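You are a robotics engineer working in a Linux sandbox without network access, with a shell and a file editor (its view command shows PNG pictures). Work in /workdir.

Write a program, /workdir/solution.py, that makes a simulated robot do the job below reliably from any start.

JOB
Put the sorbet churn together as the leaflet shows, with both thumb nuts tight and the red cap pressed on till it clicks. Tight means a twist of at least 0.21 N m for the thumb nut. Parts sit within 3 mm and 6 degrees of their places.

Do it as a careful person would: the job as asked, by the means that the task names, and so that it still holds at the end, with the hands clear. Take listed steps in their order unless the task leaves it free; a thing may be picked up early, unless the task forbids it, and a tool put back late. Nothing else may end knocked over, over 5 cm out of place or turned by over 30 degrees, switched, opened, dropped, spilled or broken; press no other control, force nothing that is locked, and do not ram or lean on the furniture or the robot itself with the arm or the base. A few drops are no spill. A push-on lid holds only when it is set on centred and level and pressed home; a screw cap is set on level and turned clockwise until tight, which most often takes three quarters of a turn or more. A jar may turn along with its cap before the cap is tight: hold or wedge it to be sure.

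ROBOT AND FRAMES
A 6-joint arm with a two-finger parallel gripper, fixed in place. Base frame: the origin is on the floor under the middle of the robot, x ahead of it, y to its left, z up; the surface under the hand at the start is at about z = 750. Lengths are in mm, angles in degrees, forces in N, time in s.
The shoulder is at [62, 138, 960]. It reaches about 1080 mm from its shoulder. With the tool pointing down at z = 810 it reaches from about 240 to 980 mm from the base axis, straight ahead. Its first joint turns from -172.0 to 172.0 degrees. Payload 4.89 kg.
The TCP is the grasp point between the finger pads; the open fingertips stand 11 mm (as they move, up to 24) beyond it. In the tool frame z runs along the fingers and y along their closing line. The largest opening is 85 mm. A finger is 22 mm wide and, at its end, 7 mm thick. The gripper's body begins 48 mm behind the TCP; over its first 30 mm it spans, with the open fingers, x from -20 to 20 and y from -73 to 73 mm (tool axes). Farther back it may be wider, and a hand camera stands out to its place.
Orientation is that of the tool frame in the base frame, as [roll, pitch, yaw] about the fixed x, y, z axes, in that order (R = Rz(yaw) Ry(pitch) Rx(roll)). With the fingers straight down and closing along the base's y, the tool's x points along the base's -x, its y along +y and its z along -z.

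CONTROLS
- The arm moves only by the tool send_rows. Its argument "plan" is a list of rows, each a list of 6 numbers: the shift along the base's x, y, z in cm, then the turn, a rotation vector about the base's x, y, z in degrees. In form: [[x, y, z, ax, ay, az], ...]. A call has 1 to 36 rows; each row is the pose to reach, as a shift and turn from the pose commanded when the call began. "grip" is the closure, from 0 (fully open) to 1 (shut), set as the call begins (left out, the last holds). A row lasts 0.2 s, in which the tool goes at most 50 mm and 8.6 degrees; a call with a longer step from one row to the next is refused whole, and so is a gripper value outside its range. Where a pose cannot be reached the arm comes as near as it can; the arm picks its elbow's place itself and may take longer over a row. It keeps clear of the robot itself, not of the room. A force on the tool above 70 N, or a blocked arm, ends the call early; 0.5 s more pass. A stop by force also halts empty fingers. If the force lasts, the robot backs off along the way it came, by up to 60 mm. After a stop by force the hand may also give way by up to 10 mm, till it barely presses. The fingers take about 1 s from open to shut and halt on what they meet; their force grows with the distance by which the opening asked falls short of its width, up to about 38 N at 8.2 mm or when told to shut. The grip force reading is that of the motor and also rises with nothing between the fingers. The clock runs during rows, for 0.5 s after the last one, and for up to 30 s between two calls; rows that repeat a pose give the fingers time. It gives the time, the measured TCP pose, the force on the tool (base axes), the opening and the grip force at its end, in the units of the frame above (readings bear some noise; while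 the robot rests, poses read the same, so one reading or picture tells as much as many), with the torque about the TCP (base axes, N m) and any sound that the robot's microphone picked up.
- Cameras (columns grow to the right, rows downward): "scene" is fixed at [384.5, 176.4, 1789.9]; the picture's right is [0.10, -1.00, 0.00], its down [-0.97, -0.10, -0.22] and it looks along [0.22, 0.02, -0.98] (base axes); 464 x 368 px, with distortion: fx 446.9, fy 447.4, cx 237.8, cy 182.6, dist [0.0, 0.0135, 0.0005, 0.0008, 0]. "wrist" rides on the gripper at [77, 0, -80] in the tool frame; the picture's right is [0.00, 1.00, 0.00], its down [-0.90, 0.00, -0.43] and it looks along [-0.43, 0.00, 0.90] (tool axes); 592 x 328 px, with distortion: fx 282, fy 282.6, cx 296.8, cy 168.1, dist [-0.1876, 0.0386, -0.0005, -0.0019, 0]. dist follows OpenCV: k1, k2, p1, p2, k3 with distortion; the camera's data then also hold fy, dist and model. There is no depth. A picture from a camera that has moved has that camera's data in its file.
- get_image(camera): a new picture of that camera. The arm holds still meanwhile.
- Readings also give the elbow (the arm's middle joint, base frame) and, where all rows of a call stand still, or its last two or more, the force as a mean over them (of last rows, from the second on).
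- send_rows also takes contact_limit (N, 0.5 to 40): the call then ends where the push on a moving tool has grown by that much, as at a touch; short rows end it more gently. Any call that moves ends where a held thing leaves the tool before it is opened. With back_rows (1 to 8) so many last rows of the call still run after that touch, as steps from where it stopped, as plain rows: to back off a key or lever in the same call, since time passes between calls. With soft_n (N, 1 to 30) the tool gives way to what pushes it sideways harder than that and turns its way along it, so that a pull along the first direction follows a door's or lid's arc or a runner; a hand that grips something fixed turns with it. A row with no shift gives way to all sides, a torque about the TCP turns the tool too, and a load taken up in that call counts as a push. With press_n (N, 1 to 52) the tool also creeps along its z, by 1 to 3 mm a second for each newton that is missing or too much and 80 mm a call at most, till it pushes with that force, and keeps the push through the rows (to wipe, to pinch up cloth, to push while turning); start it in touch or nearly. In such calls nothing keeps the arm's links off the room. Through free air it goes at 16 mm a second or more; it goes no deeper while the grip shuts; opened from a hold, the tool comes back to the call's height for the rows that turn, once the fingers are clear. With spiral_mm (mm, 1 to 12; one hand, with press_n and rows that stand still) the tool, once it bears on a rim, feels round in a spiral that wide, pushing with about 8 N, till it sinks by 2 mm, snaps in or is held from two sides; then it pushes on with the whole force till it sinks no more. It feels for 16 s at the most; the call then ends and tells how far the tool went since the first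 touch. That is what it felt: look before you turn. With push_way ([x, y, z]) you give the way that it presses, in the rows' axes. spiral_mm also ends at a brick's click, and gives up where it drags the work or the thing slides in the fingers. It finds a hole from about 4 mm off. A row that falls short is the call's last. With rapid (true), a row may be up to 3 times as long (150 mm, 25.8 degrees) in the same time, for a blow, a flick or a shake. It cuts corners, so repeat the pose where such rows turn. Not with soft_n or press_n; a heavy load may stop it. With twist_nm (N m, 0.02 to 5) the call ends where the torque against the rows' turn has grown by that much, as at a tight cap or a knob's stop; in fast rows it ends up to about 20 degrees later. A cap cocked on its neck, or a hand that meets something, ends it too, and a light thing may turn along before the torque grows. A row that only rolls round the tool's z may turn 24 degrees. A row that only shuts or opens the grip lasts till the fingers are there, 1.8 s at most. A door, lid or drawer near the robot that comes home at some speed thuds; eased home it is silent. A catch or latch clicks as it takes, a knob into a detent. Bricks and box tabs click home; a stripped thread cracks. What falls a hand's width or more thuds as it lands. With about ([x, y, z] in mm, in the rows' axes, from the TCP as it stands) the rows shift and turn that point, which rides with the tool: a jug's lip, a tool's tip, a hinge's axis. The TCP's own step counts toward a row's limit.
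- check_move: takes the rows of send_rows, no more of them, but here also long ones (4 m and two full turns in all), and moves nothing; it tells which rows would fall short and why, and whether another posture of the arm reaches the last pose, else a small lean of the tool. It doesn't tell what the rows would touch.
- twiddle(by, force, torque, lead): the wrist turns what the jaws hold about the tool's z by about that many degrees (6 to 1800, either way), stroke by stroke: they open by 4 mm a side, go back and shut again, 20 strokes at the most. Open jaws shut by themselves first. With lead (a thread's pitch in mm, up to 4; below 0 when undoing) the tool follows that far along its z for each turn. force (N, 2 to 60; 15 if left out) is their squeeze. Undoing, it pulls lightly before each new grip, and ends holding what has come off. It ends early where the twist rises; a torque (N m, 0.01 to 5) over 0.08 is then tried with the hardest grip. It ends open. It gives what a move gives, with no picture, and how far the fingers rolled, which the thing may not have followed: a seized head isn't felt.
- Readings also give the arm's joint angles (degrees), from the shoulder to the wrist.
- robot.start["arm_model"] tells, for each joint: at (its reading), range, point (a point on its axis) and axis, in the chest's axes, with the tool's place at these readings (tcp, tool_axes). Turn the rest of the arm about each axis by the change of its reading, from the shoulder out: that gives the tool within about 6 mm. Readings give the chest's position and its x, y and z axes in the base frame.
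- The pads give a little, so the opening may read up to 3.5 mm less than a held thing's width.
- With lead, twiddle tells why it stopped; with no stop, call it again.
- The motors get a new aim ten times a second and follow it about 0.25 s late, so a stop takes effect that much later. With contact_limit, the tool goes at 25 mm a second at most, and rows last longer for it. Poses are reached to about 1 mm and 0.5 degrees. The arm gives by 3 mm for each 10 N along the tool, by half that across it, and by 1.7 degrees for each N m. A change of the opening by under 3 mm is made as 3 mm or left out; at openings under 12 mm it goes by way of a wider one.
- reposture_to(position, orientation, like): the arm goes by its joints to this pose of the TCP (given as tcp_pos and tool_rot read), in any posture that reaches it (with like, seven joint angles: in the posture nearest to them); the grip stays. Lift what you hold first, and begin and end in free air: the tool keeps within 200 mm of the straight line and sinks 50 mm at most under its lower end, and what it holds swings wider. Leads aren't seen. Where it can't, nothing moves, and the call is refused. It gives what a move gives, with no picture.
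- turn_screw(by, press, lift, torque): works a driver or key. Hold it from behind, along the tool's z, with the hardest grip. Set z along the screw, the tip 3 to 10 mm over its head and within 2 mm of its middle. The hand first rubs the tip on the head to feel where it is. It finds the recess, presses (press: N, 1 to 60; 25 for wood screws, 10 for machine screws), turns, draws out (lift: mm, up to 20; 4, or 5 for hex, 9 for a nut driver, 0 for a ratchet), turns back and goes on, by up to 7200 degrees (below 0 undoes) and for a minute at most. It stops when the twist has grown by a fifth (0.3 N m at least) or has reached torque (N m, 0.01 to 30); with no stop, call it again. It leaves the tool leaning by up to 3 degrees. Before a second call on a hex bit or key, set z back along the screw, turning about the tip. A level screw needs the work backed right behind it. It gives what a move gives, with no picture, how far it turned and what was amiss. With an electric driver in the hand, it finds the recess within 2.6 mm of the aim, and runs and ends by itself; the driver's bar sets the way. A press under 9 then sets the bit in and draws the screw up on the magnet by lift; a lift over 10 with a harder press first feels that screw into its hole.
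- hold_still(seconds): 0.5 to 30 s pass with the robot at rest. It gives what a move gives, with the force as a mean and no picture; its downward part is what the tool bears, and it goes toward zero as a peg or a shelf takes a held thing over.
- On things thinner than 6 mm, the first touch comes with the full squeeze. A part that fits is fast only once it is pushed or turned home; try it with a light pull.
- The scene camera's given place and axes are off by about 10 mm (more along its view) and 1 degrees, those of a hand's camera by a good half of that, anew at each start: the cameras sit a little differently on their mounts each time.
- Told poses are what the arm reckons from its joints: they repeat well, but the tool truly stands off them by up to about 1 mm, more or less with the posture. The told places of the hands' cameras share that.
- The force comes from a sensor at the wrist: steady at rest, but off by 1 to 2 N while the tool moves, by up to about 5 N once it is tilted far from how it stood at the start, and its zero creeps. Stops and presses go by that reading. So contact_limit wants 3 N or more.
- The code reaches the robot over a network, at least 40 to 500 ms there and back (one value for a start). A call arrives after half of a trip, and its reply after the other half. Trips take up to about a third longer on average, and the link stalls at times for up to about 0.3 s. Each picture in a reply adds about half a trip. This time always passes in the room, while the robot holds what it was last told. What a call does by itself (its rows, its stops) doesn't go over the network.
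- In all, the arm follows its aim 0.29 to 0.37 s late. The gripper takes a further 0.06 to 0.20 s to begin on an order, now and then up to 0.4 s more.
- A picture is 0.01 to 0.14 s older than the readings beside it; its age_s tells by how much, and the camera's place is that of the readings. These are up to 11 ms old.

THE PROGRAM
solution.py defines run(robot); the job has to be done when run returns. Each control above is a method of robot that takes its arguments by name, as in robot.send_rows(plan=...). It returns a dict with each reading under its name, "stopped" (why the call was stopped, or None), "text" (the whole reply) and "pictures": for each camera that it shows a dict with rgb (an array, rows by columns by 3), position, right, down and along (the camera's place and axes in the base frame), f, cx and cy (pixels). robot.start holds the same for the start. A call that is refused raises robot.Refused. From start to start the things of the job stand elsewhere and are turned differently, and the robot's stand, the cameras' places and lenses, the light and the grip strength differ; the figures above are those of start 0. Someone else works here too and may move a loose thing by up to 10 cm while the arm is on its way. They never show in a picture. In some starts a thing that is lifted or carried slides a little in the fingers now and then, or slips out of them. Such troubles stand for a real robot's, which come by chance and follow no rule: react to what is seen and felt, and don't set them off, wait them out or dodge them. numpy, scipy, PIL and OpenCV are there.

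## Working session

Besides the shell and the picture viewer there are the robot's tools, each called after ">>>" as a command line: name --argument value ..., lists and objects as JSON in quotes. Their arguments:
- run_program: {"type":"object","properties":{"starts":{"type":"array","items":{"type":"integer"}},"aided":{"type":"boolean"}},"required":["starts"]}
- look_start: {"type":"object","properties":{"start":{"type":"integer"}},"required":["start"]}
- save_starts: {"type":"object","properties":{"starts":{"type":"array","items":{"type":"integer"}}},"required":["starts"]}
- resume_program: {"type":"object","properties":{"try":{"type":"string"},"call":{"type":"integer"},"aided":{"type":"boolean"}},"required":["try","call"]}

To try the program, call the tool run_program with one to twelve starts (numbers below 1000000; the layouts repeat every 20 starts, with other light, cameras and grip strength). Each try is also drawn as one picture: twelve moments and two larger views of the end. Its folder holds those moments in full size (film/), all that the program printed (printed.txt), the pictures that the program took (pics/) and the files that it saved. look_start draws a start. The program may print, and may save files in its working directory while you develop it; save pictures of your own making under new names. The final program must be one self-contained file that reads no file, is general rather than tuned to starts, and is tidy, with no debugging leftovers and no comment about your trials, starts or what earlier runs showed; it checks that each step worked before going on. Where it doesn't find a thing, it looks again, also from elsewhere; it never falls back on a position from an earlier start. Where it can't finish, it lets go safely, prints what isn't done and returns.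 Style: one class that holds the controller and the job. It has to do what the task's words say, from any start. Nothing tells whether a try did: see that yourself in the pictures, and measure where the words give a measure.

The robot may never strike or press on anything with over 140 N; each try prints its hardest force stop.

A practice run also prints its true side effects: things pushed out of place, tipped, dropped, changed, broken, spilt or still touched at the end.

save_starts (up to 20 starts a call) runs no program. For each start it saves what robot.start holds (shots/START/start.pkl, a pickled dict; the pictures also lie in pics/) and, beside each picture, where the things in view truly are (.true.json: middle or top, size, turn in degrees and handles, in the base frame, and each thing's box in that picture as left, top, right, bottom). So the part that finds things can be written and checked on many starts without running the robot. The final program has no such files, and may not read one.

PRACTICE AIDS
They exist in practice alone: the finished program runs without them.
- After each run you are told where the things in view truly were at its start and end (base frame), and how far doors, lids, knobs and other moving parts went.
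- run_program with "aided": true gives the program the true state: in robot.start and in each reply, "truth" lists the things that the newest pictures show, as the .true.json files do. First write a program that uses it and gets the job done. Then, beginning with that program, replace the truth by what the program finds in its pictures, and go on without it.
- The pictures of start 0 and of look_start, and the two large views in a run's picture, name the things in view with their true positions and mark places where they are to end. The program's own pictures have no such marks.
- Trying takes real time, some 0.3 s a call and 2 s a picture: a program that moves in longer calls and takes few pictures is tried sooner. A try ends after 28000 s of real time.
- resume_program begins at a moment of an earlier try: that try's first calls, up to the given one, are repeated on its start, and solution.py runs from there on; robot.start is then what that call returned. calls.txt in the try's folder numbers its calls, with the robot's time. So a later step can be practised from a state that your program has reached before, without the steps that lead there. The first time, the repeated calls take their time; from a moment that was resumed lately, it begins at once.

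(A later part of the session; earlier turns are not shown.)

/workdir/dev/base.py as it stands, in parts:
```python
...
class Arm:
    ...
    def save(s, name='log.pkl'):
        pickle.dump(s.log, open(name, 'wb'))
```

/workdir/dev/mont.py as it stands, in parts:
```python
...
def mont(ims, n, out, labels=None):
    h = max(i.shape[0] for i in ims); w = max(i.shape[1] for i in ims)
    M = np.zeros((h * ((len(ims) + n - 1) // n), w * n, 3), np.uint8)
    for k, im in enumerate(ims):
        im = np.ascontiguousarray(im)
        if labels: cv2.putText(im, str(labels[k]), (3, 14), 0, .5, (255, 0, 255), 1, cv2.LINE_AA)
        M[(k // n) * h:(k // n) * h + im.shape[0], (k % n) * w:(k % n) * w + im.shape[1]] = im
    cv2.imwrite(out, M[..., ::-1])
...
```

View /workdir/pics/a.png

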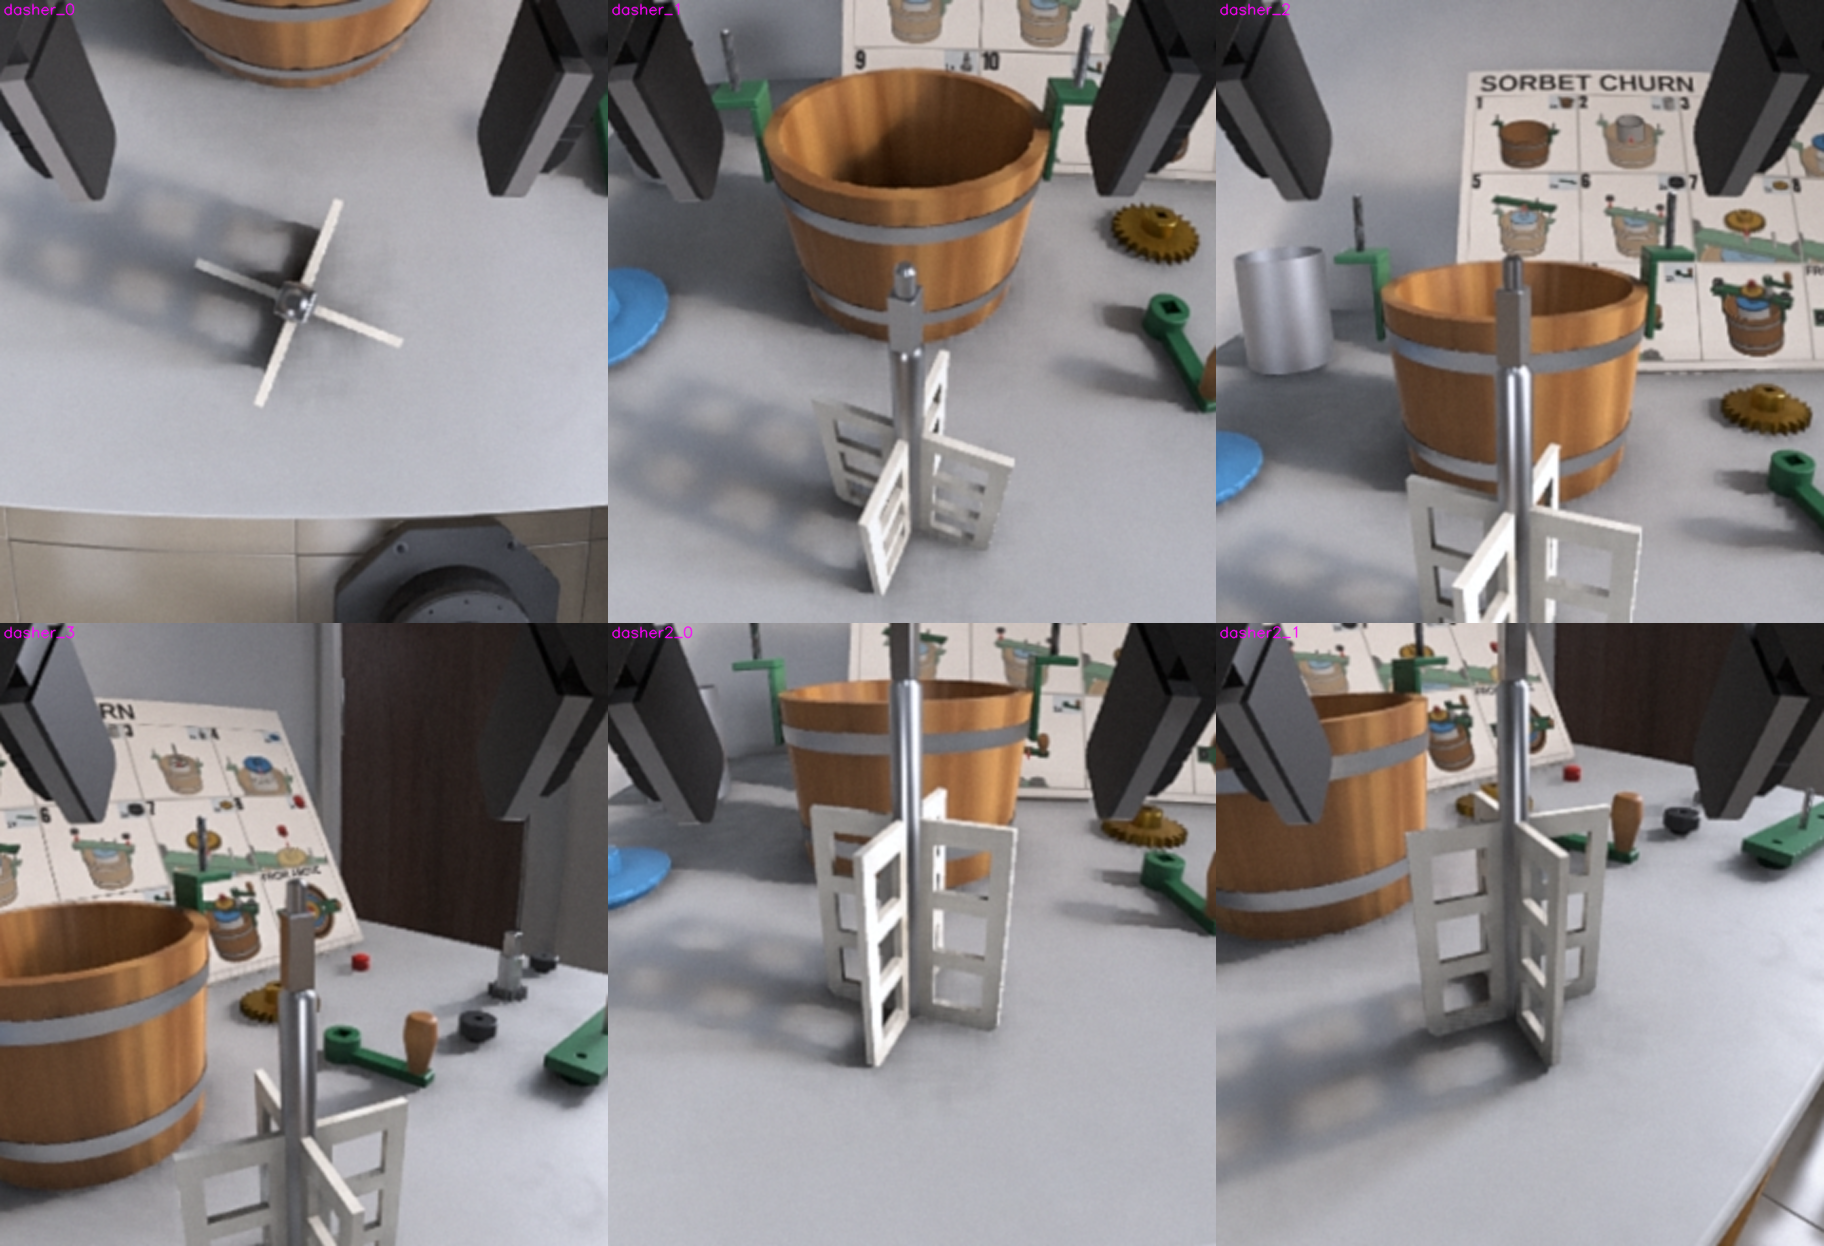

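View /workdir/pics/b.png

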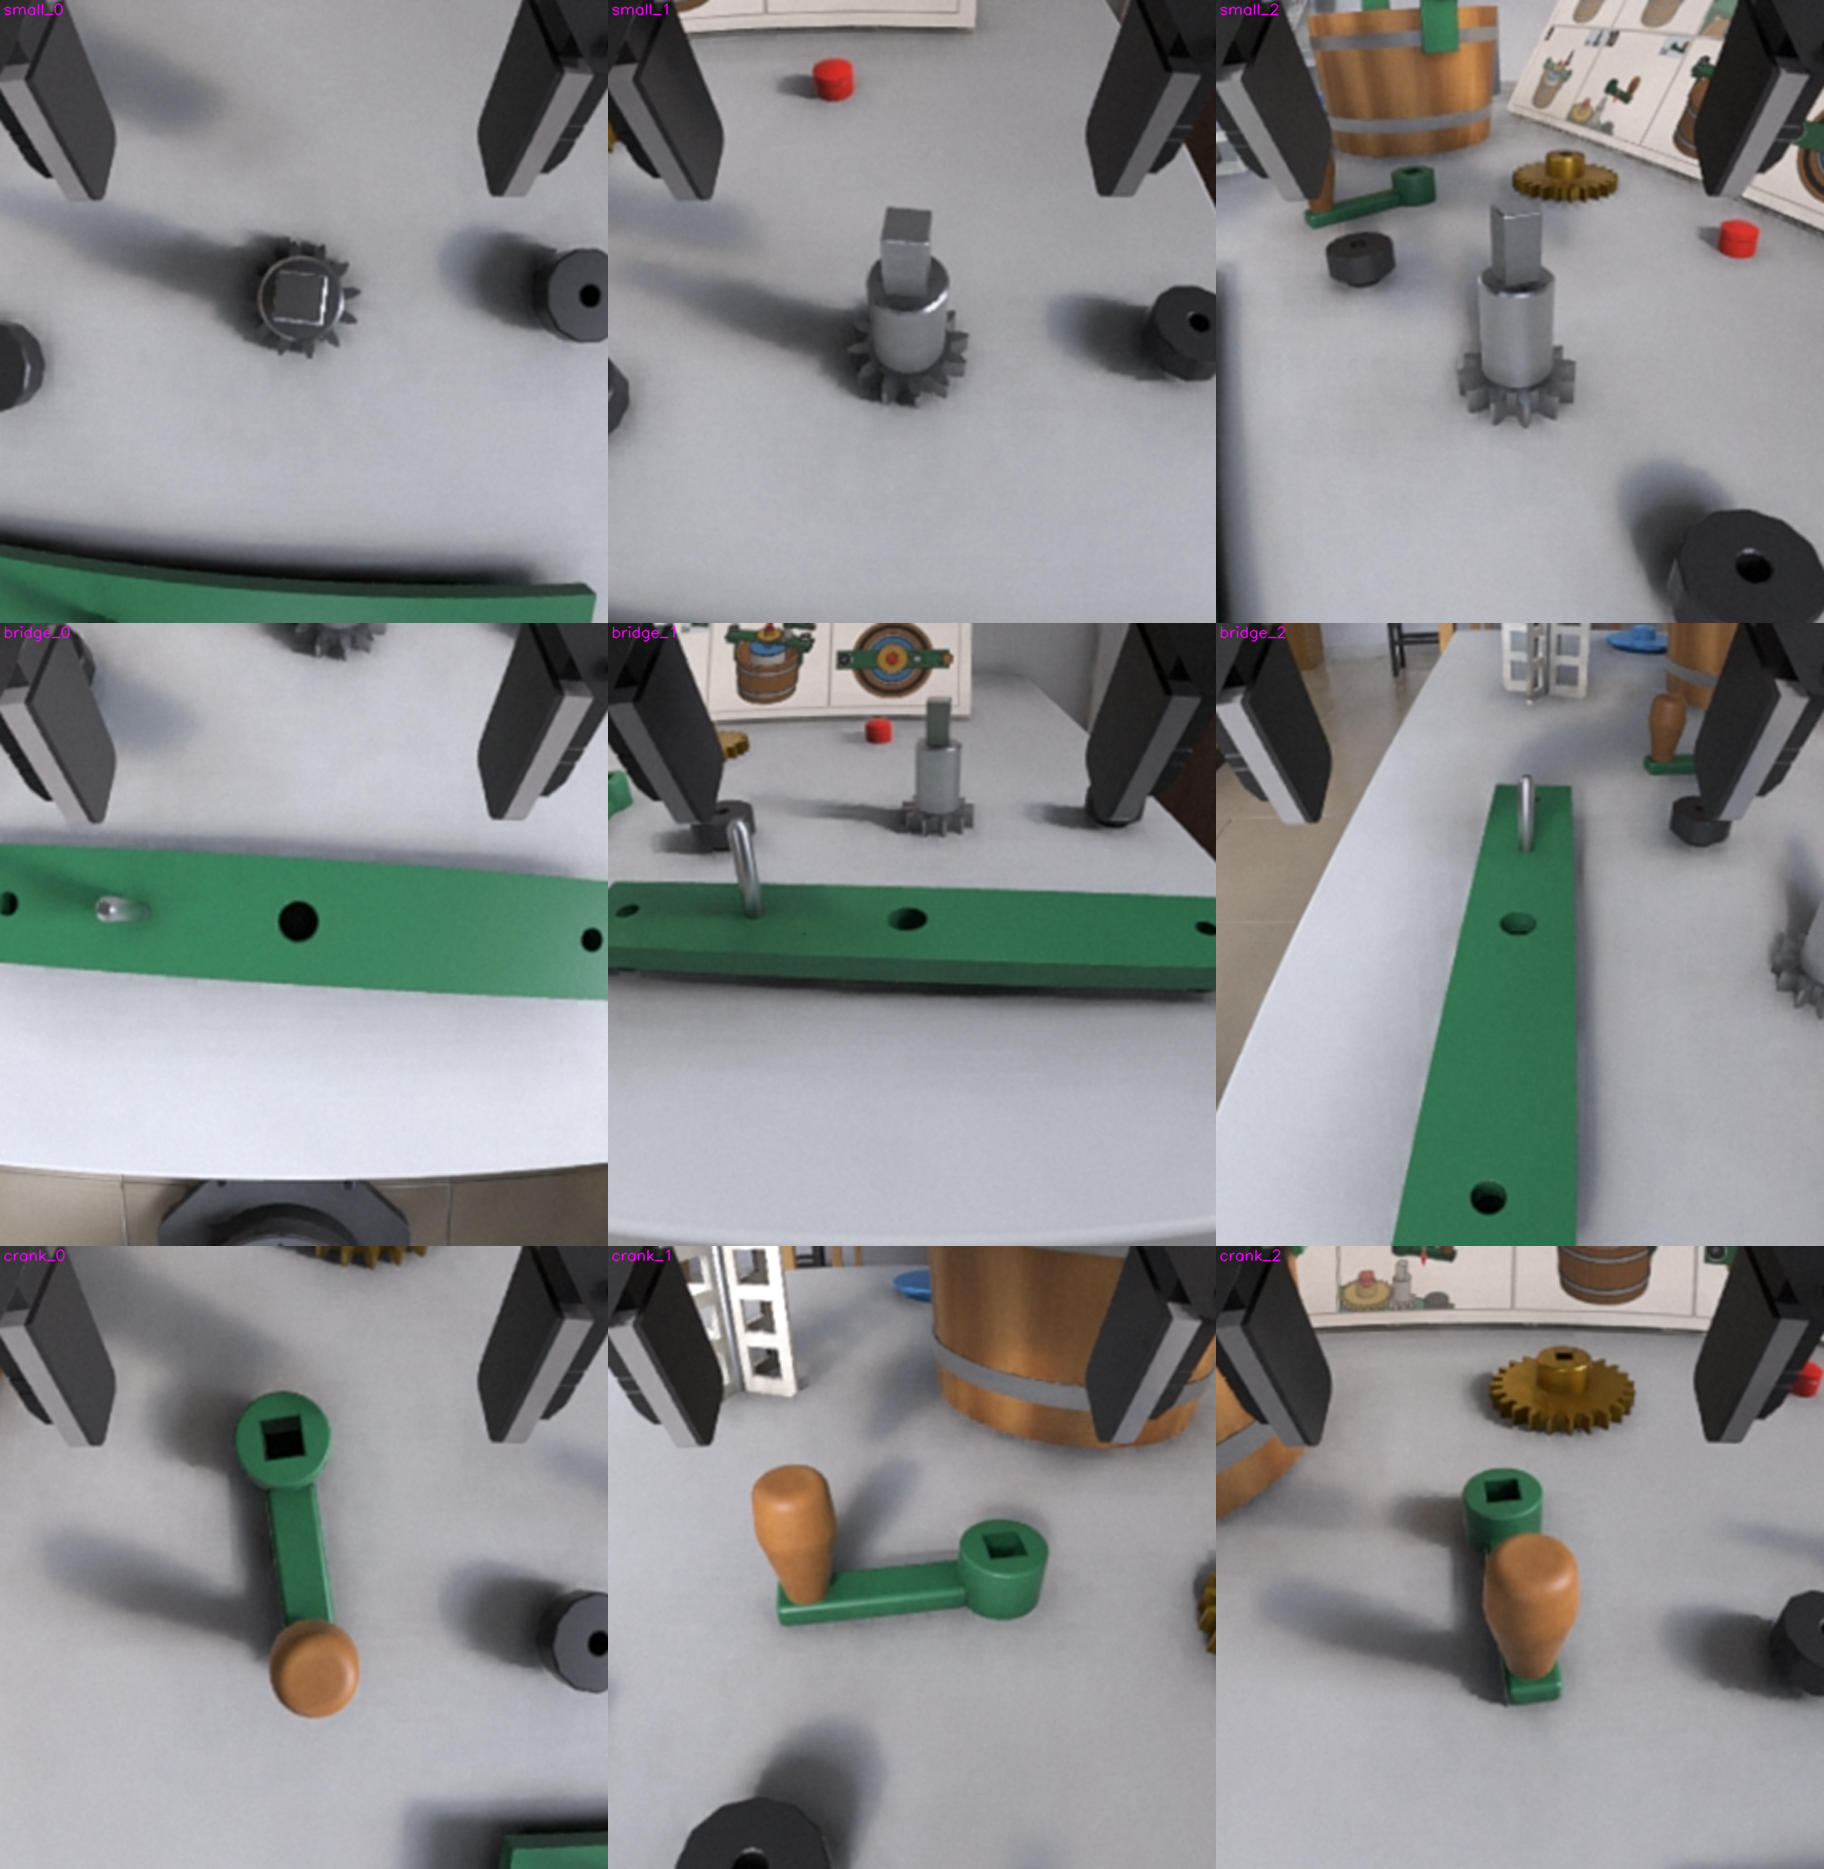

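View /workdir/pics/c.png

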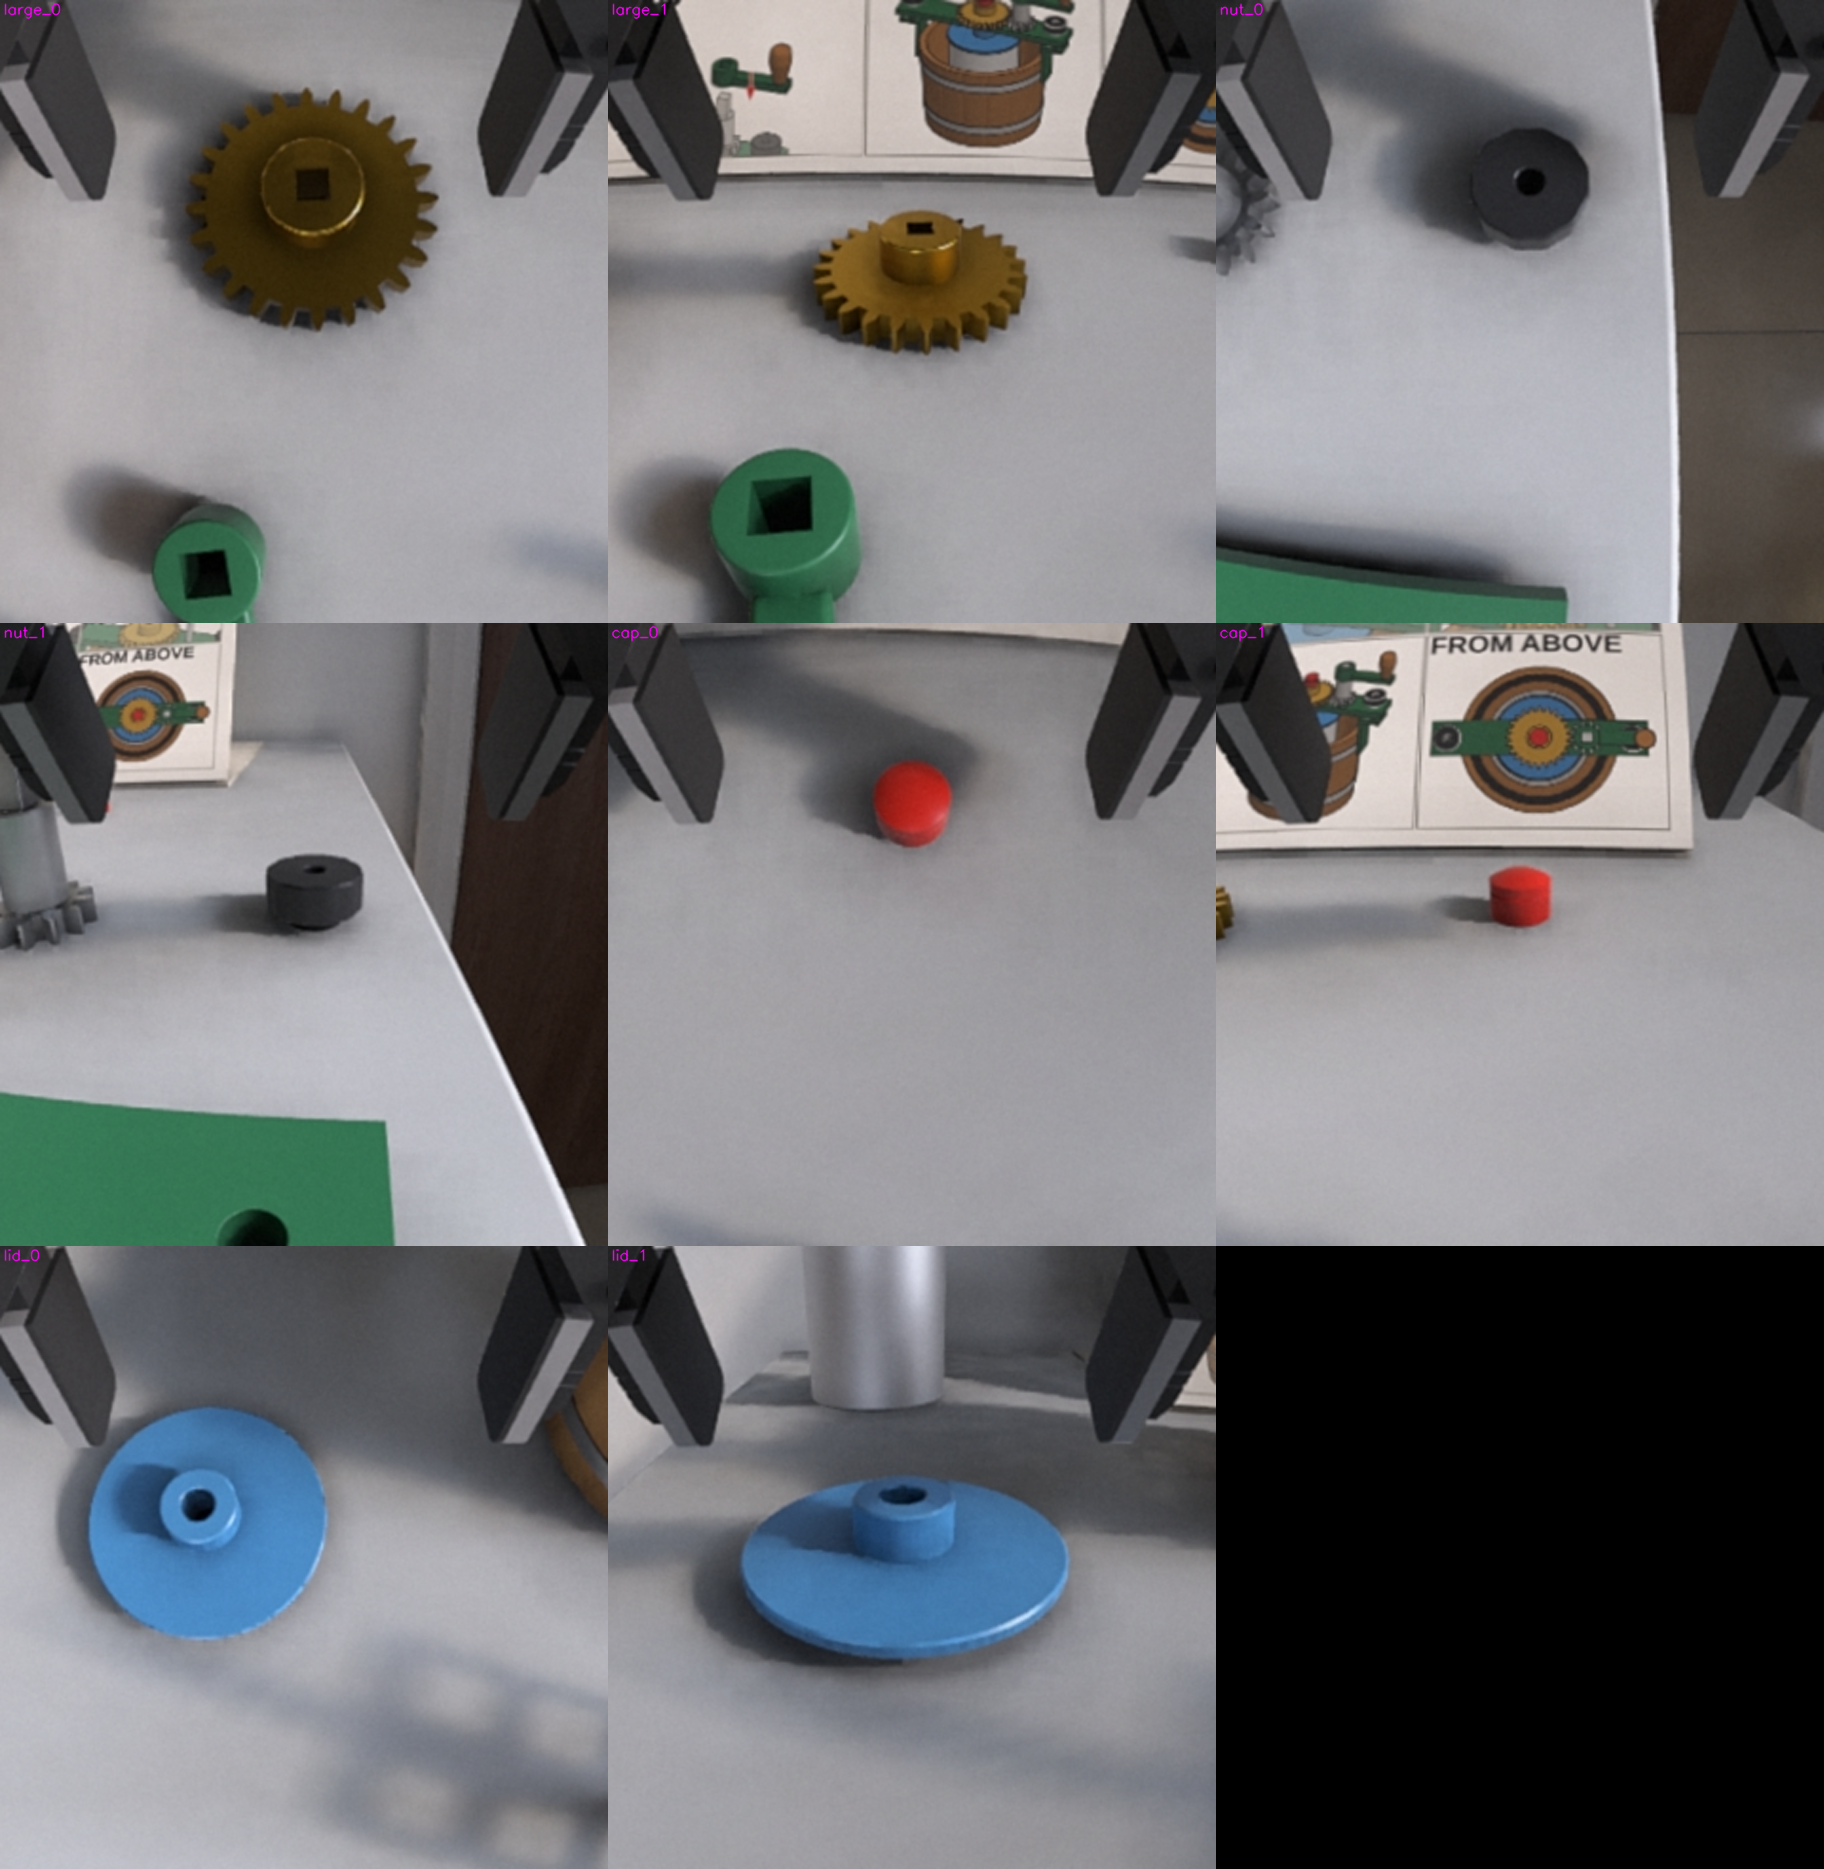

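View /workdir/pics/d.png

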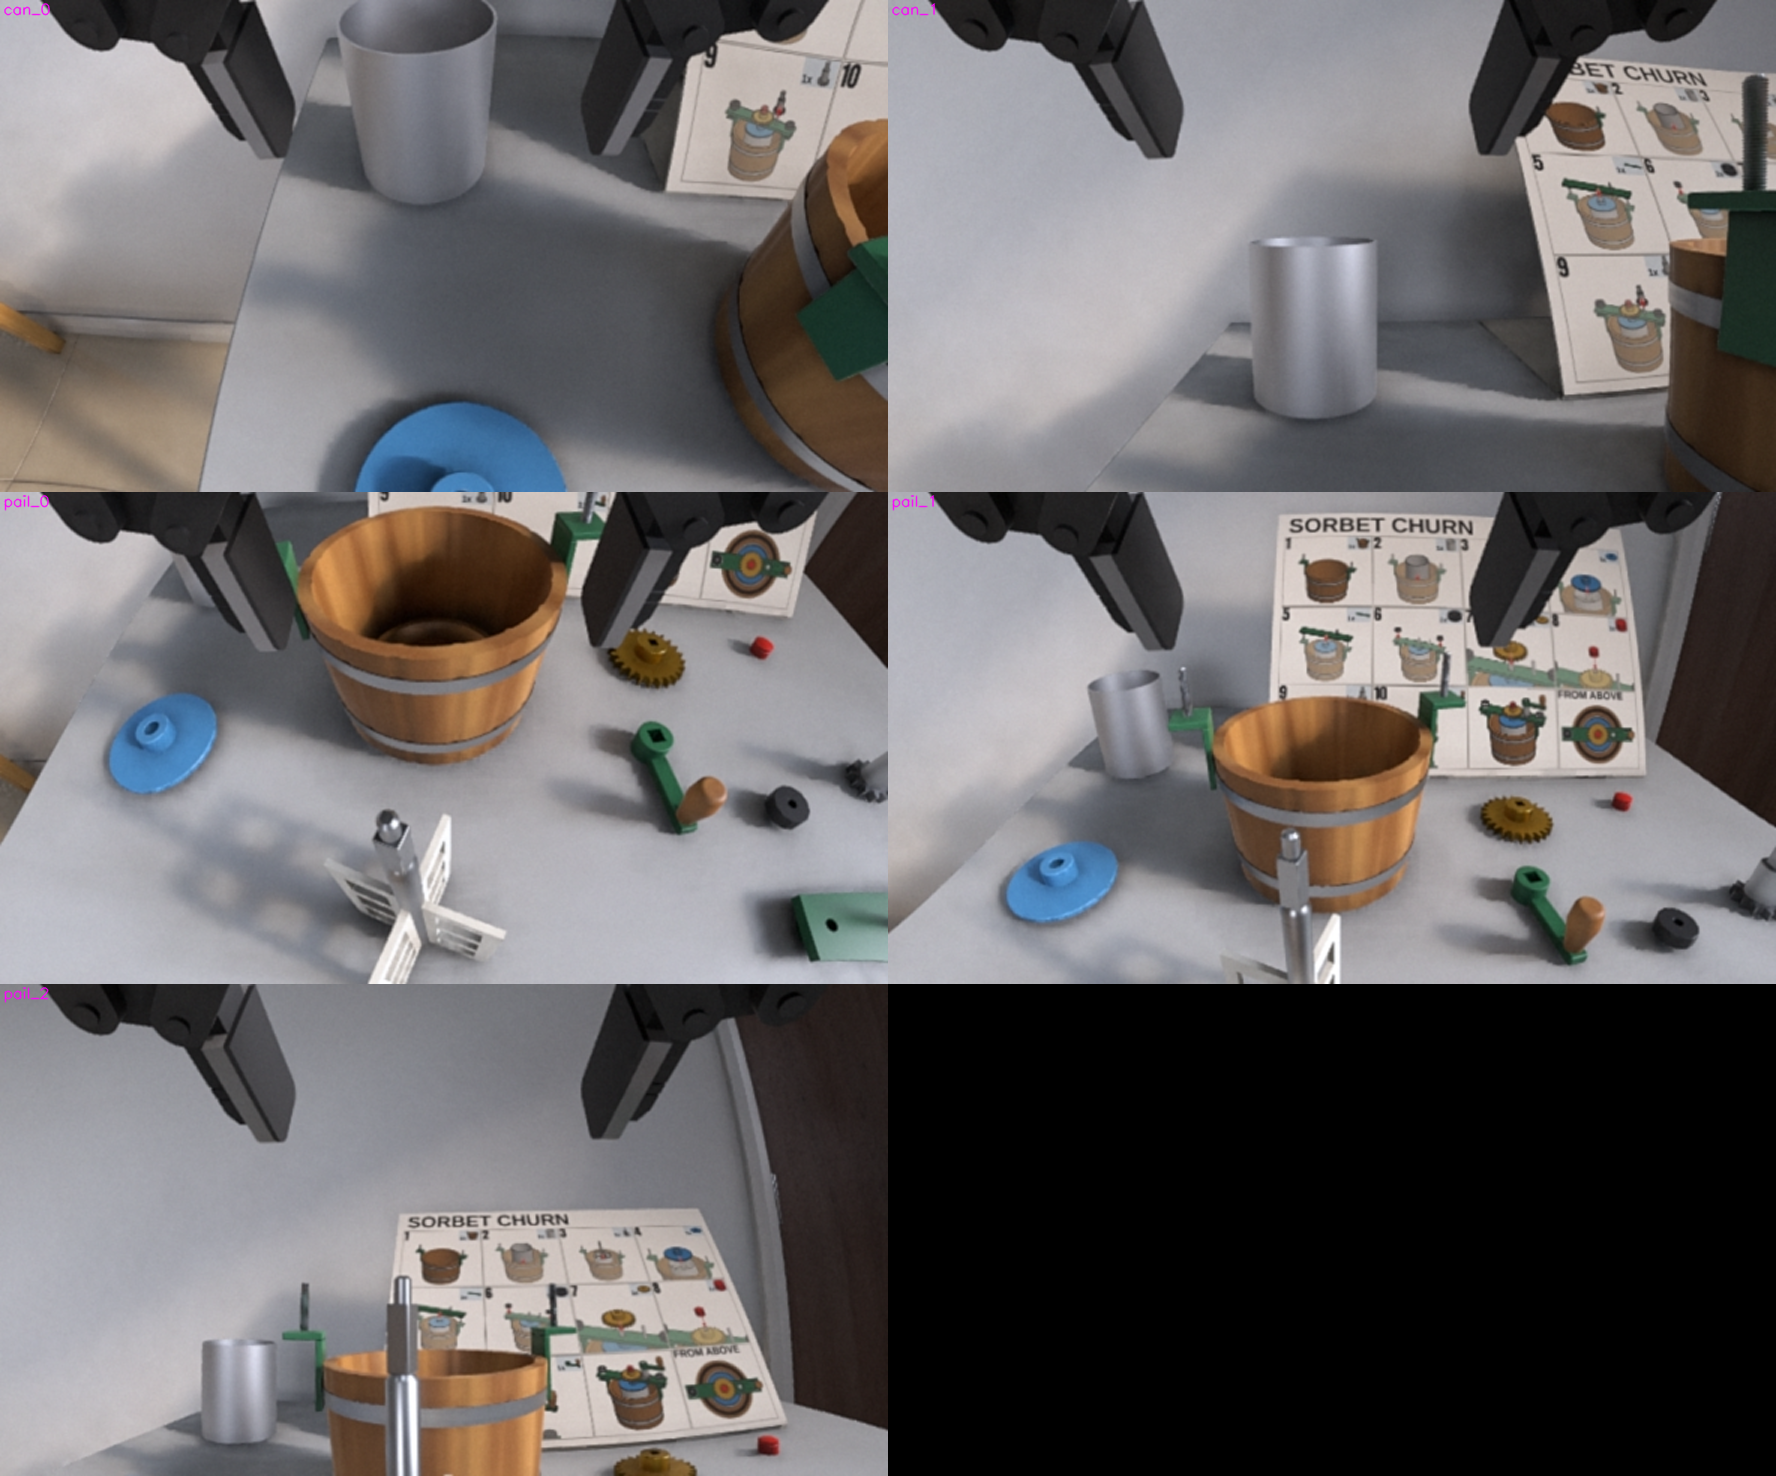

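```bash
cd /workdir; python3 -c "
import json,pickle,numpy as np
for i in range(20):
    s=pickle.load(open(f'shots/{i}/start.pkl','rb'))
    seen={}
    for c in ('scene','wrist'):
        for t in json.load(open(f'shots/{i}/pics/000_{c}.true.json'))['things']:
            seen[(t['name'],tuple(t['centre']))]=t
    T=list(seen.values())
    P=[t for t in T if t['name']=='churn pail'][0]; pc=np.array(P['centre'][:2]); u=np.array([np.cos(np.radians(P['yaw'])),np.sin(np.radians(P['yaw']))])
    d=lambda p:int(np.hypot(p[0]-60,p[1]))
    w=s['pictures']['wrist']
    print(i,'stud',max(d(pc+85*u),d(pc-85*u)),[(t['name'].split()[-1][:4],d(t['centre'])) for t in T if d(t['centre'])>820 and t['name']!='leaflet'],'nearpail',[(t['name'].split()[-1][:4],int(np.linalg.norm(t['centre'][:2]-pc))) for t in T if 0<np.linalg.norm(t['centre'][:2]-pc)<160],w['cx'],w['cy'],w['dist'][:2])
print(s['arm_model'])
"; ls runs/003_start7/film
```

```text
0 stud 722 [('cani', 930), ('dash', 872)] nearpail [('brid', 144)] 296.8 168.1 [-0.1876  0.0386]
1 stud 675 [('dash', 892)] nearpail [('brid', 145)] 296.8 168.1 [-0.1876  0.0386]
2 stud 794 [('cani', 841), ('dash', 984), ('gear', 899)] nearpail [('cani', 159), ('brid', 115), ('gear', 143)] 296.8 168.1 [-0.1876  0.0386]
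3 stud 765 [('cani', 916)] nearpail [('cran', 149)] 296.8 168.1 [-0.1876  0.0386]
4 stud 717 [('cani', 949)] nearpail [('brid', 154)] 296.8 168.1 [-0.1876  0.0386]
5 stud 689 [('dash', 950)] nearpail [('brid', 147)] 296.8 168.1 [-0.1876  0.0386]
6 stud 794 [('cani', 891), ('dash', 954), ('gear', 908), ('cap', 824)] nearpail [('brid', 155), ('cap', 126)] 296.8 168.1 [-0.1876  0.0386]
7 stud 839 [('cani', 1032), ('lid', 848)] nearpail [] 296.8 168.1 [-0.1876  0.0386]
8 stud 866 [('pail', 833), ('cani', 1004), ('dash', 974), ('lid', 836), ('cap', 852)] nearpail [] 296.8 168.1 [-0.1876  0.0386]
9 stud 835 [('cani', 892), ('dash', 986), ('lid', 824)] nearpail [] 296.8 168.1 [-0.1876  0.0386]
10 stud 789 [('cani', 825), ('dash', 831)] nearpail [] 296.8 168.1 [-0.1876  0.0386]
11 stud 797 [('cani', 858), ('dash', 878)] nearpail [('brid', 158)] 296.8 168.1 [-0.1876  0.0386]
12 stud 684 [('dash', 839)] nearpail [('cani', 146)] 296.8 168.1 [-0.1876  0.0386]
13 stud 756 [('cani', 917)] nearpail [('nut', 158), ('cap', 135)] 296.8 168.1 [-0.1876  0.0386]
14 stud 795 [('cani', 970), ('lid', 842)] nearpail [('nut', 138)] 296.8 168.1 [-0.1876  0.0386]
15 stud 759 [('cani', 931), ('dash', 941)] nearpail [] 296.8 168.1 [-0.1876  0.0386]
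16 stud 747 [('cani', 934)] nearpail [('nut', 154)] 296.8 168.1 [-0.1876  0.0386]
17 stud 668 [('cani', 854)] nearpail [('brid', 154), ('cap', 133)] 296.8 168.1 [-0.1876  0.0386]
18 stud 795 [('cani', 997)] nearpail [('brid', 144), ('gear', 144)] 296.8 168.1 [-0.1876  0.0386]
19 stud 695 [('cani', 861), ('dash', 889)] nearpail [('brid', 140), ('nut', 151)] 296.8 168.1 [-0.1876  0.0386]
{'at': [46.35, 13.44, 0.0, 79.42, 92.81, 90.01, 46.36], 'range': [[-170.0, 170.0], [-95.0, 112.0], [0.0, 0.0], [2.0, 164.0], [-66.0, 273.0], [-170.0, 170.0], [-175.0, 175.0]], 'point': [[60.0, 0.0, 0.0], [-39.9, 95.3, 0.0], [-39.9, 95.3, 0.0], [123.1, 76.3, 413.4], [393.4, 359.6, 393.8], [301.5, 447.3, 393.8], [370.4, 519.5, 293.7]], 'axis': [[0.0, 0.0, 1.0], [-0.7236, 0.6902, 0.0], [0.0, 0.0, 0.0], [-0.7236, 0.6902, 0.0], [0.7236, -0.6902, 0.0], [-0.6902, -0.7236, 0.0008], [-0.0004, -0.0008, -1.0]], 'slides': [False, False, False, False, False, False, False], 'tcp': [370.4, 519.4, 151.7], 'tool_axes': [[-1.0, 0.0001, 0.0004], [0.0001, 1.0, -0.0008], [-0.0004, -0.0008, -1.0]]}
00_0s.png
01_11s.png
02_29s.png
03_41s.png
04_54s.png
05_75s.png
06_90s.png
07_109s.png
08_122s.png
09_137s.png
10_163s.png
11_171s.png
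```

View /workdir/runs/003_start7/film.png

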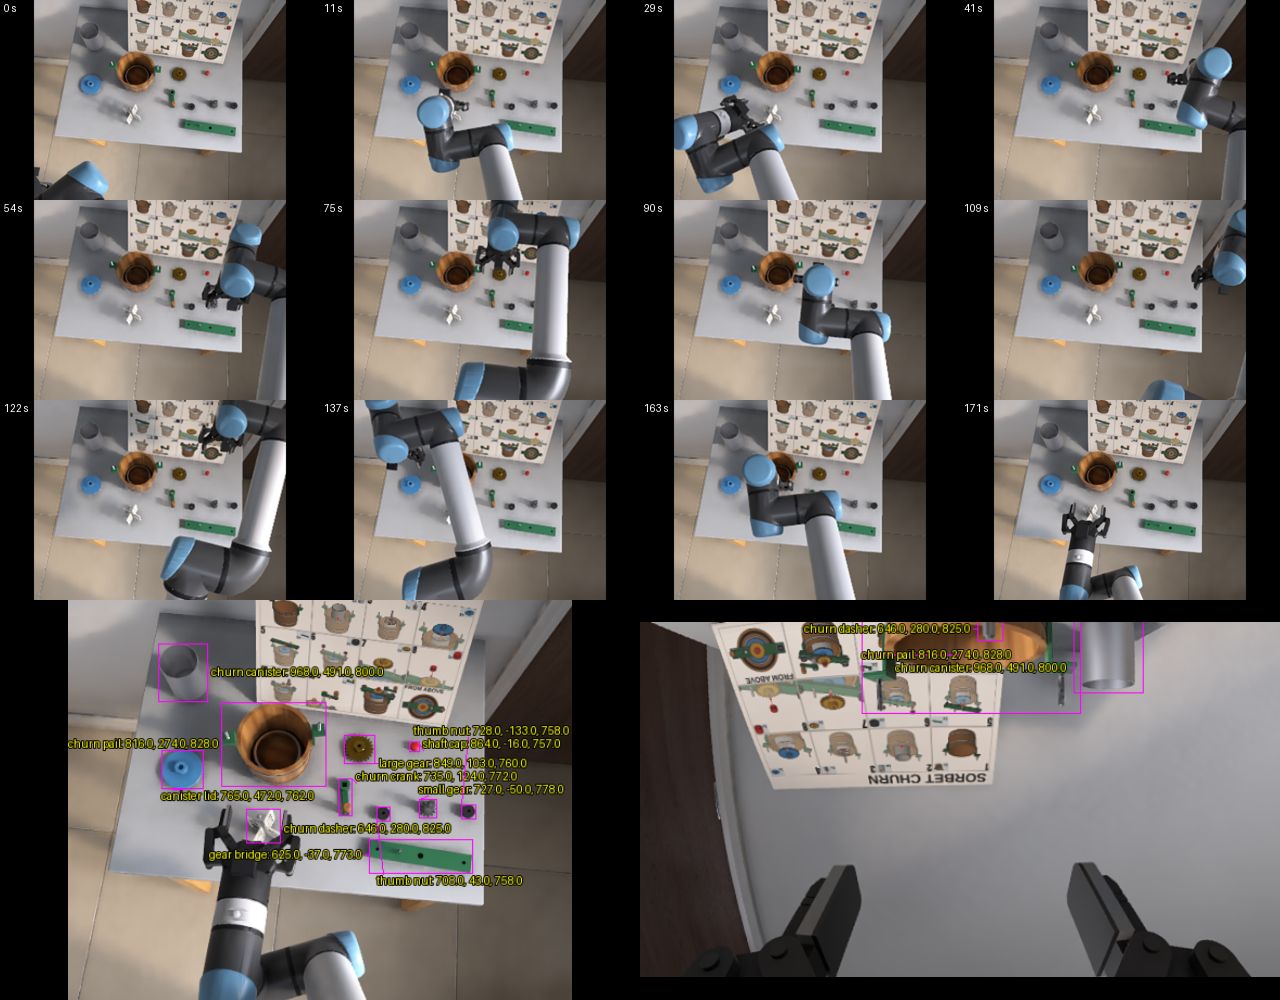

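```bash
cd /workdir; cat > dev/tri.py <<'EOF'
import sys, pickle, numpy as np, cv2
from scipy.spatial.transform import Rotation as Rot
from scipy.optimize import least_squares
def cam(pic, m=np.zeros(6)):
    R = np.stack([pic['right'], pic['down'], pic['along']], 1); u, _, v = np.linalg.svd(R); R = u @ v
    return R @ Rot.from_rotvec(m[3:], degrees=True).as_matrix(), np.array(pic['position']) + R @ m[:3]
def K(pic): return np.array([[pic['f'], 0, pic['cx']], [0, pic['fy'], pic['cy']], [0, 0, 1.]])
def rays(pic, uv):
    x = cv2.undistortPointsIter(np.array(uv, float).reshape(-1, 1, 2), K(pic), np.array(pic['dist']), None, None, (3, 30, 1e-9)).reshape(-1, 2)
    x = np.c_[x, np.ones(len(x))]; return x / np.linalg.norm(x, axis=1)[:, None]
def proj(pic, P, m):
    R, p = cam(pic, m); Q = (np.asarray(P, float).reshape(-1, 3) - p) @ R
    return cv2.projectPoints(Q, np.zeros(3), np.zeros(3), K(pic), np.array(pic['dist']))[0].reshape(-1, 2)
def siftcal(pics):
    s = cv2.SIFT_create(contrastThreshold=.02, enable_precise_upscale=True); F = []
    for p in pics:
        k, d = s.detectAndCompute(cv2.cvtColor(p['rgb'], cv2.COLOR_RGB2GRAY), None); F.append((np.array([x.pt for x in k]), d))
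    M = []
    for i in range(len(pics)):
        for j in range(i):
            mm = [a for a, b in cv2.BFMatcher().knnMatch(F[i][1], F[j][1], 2) if a.distance < .7 * b.distance]
            if not mm: continue
            a = F[i][0][[x.queryIdx for x in mm]]; b = F[j][0][[x.trainIdx for x in mm]]
            k = np.linalg.norm(a - b, axis=1) > 4
            if k.sum() and np.linalg.norm(pics[i]['position'] - pics[j]['position']) > 20: M.append((i, j, rays(pics[i], a[k]), rays(pics[j], b[k])))
    def res(m):
        C = [cam(p, m) for p in pics]; r = []
        for i, j, a, b in M:
            A = a @ C[i][0].T; B = b @ C[j][0].T; t = C[j][1] - C[i][1]; t /= np.linalg.norm(t)
            n1 = np.cross(t, A); n2 = np.cross(t, B)
            r.append(282 * (n1 * B).sum(1) / np.sqrt((n1 ** 2).sum(1) + (n2 ** 2).sum(1)))
        return np.concatenate(r)
    m = np.zeros(6)
    for f in (3, 1, .5): m = least_squares(res, m, loss='cauchy', f_scale=f).x
    r = res(m); print('mount', m.round(2), len(r), (abs(r) < 1).sum(), np.median(abs(r)), np.median(abs(res(np.zeros(6)))))
    return m
def plane(pic, m, o, ex, ey, rx, ry, res):
    X, Y = np.meshgrid(np.arange(rx[0], rx[1], res), np.arange(ry[1], ry[0], -res))
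    P = np.array(o) + X[..., None] * np.array(ex) + Y[..., None] * np.array(ey)
    uv = proj(pic, P, m).reshape(*X.shape, 2).astype(np.float32)
    im = cv2.remap(pic['rgb'], uv[..., 0], uv[..., 1], cv2.INTER_CUBIC)
    for x in range(int(np.ceil(rx[0] / 5) * 5), int(rx[1]), 5):
        c = int(round((x - rx[0]) / res)); cv2.line(im, (c, im.shape[0] - (12 if x % 10 == 0 else 6)), (c, im.shape[0]), (255, 255, 0))
        if x % 10 == 0 and (res < .2 or x % 20 == 0): cv2.putText(im, str(x), (c - 8, im.shape[0] - 14), 0, .4, (255, 255, 0))
    for y in range(int(np.ceil(ry[0] / 5) * 5), int(ry[1]), 5):
        c = int(round((ry[1] - y) / res)); cv2.line(im, (0, c), (12 if y % 10 == 0 else 6, c), (255, 255, 0))
        if y % 10 == 0: cv2.putText(im, str(y), (14, c + 4), 0, .4, (255, 255, 0))
    return im
def side(pic, m, c, rx, ry, res):
    d = np.array([c[0], c[1], 0]) - cam(pic, m)[1]; d[2] = 0; d /= np.linalg.norm(d)
    return plane(pic, m, [c[0], c[1], 750], [d[1], -d[0], 0], [0, 0, 1], rx, ry, res)
EOF
python3 -c "
import sys; sys.path.insert(0,'dev')
from tri import *; from mont import *
L=dict(pickle.load(open('runs/003_start7/log.pkl','rb')))
P={k:v['pictures']['wrist'] for k,v in L.items()}
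m=siftcal(list(P.values())); np.save('dev/m7.npy',m)
ims=[side(P['dasher_2'],m,(646,280),(-25,25),(70,160),.1),side(P['dasher2_0'],m,(646,280),(-25,25),(0,90),.1),side(P['small_2'],m,(727,-50),(-25,25),(-15,75),.1),side(P['nut_1'],m,(728,-133),(-20,20),(-15,30),.1)]
ims[3]=np.vstack([ims[3],side(P['cap_1'],m,(864,-16),(-20,20),(-15,30),.1)])
mont(ims,4,'pics/a.png')
"
```

```text
mount [-1.68 -0.26 -2.78  0.1   0.24  0.41] 7709 2465 23.06955747460117 23.02547150484428
```

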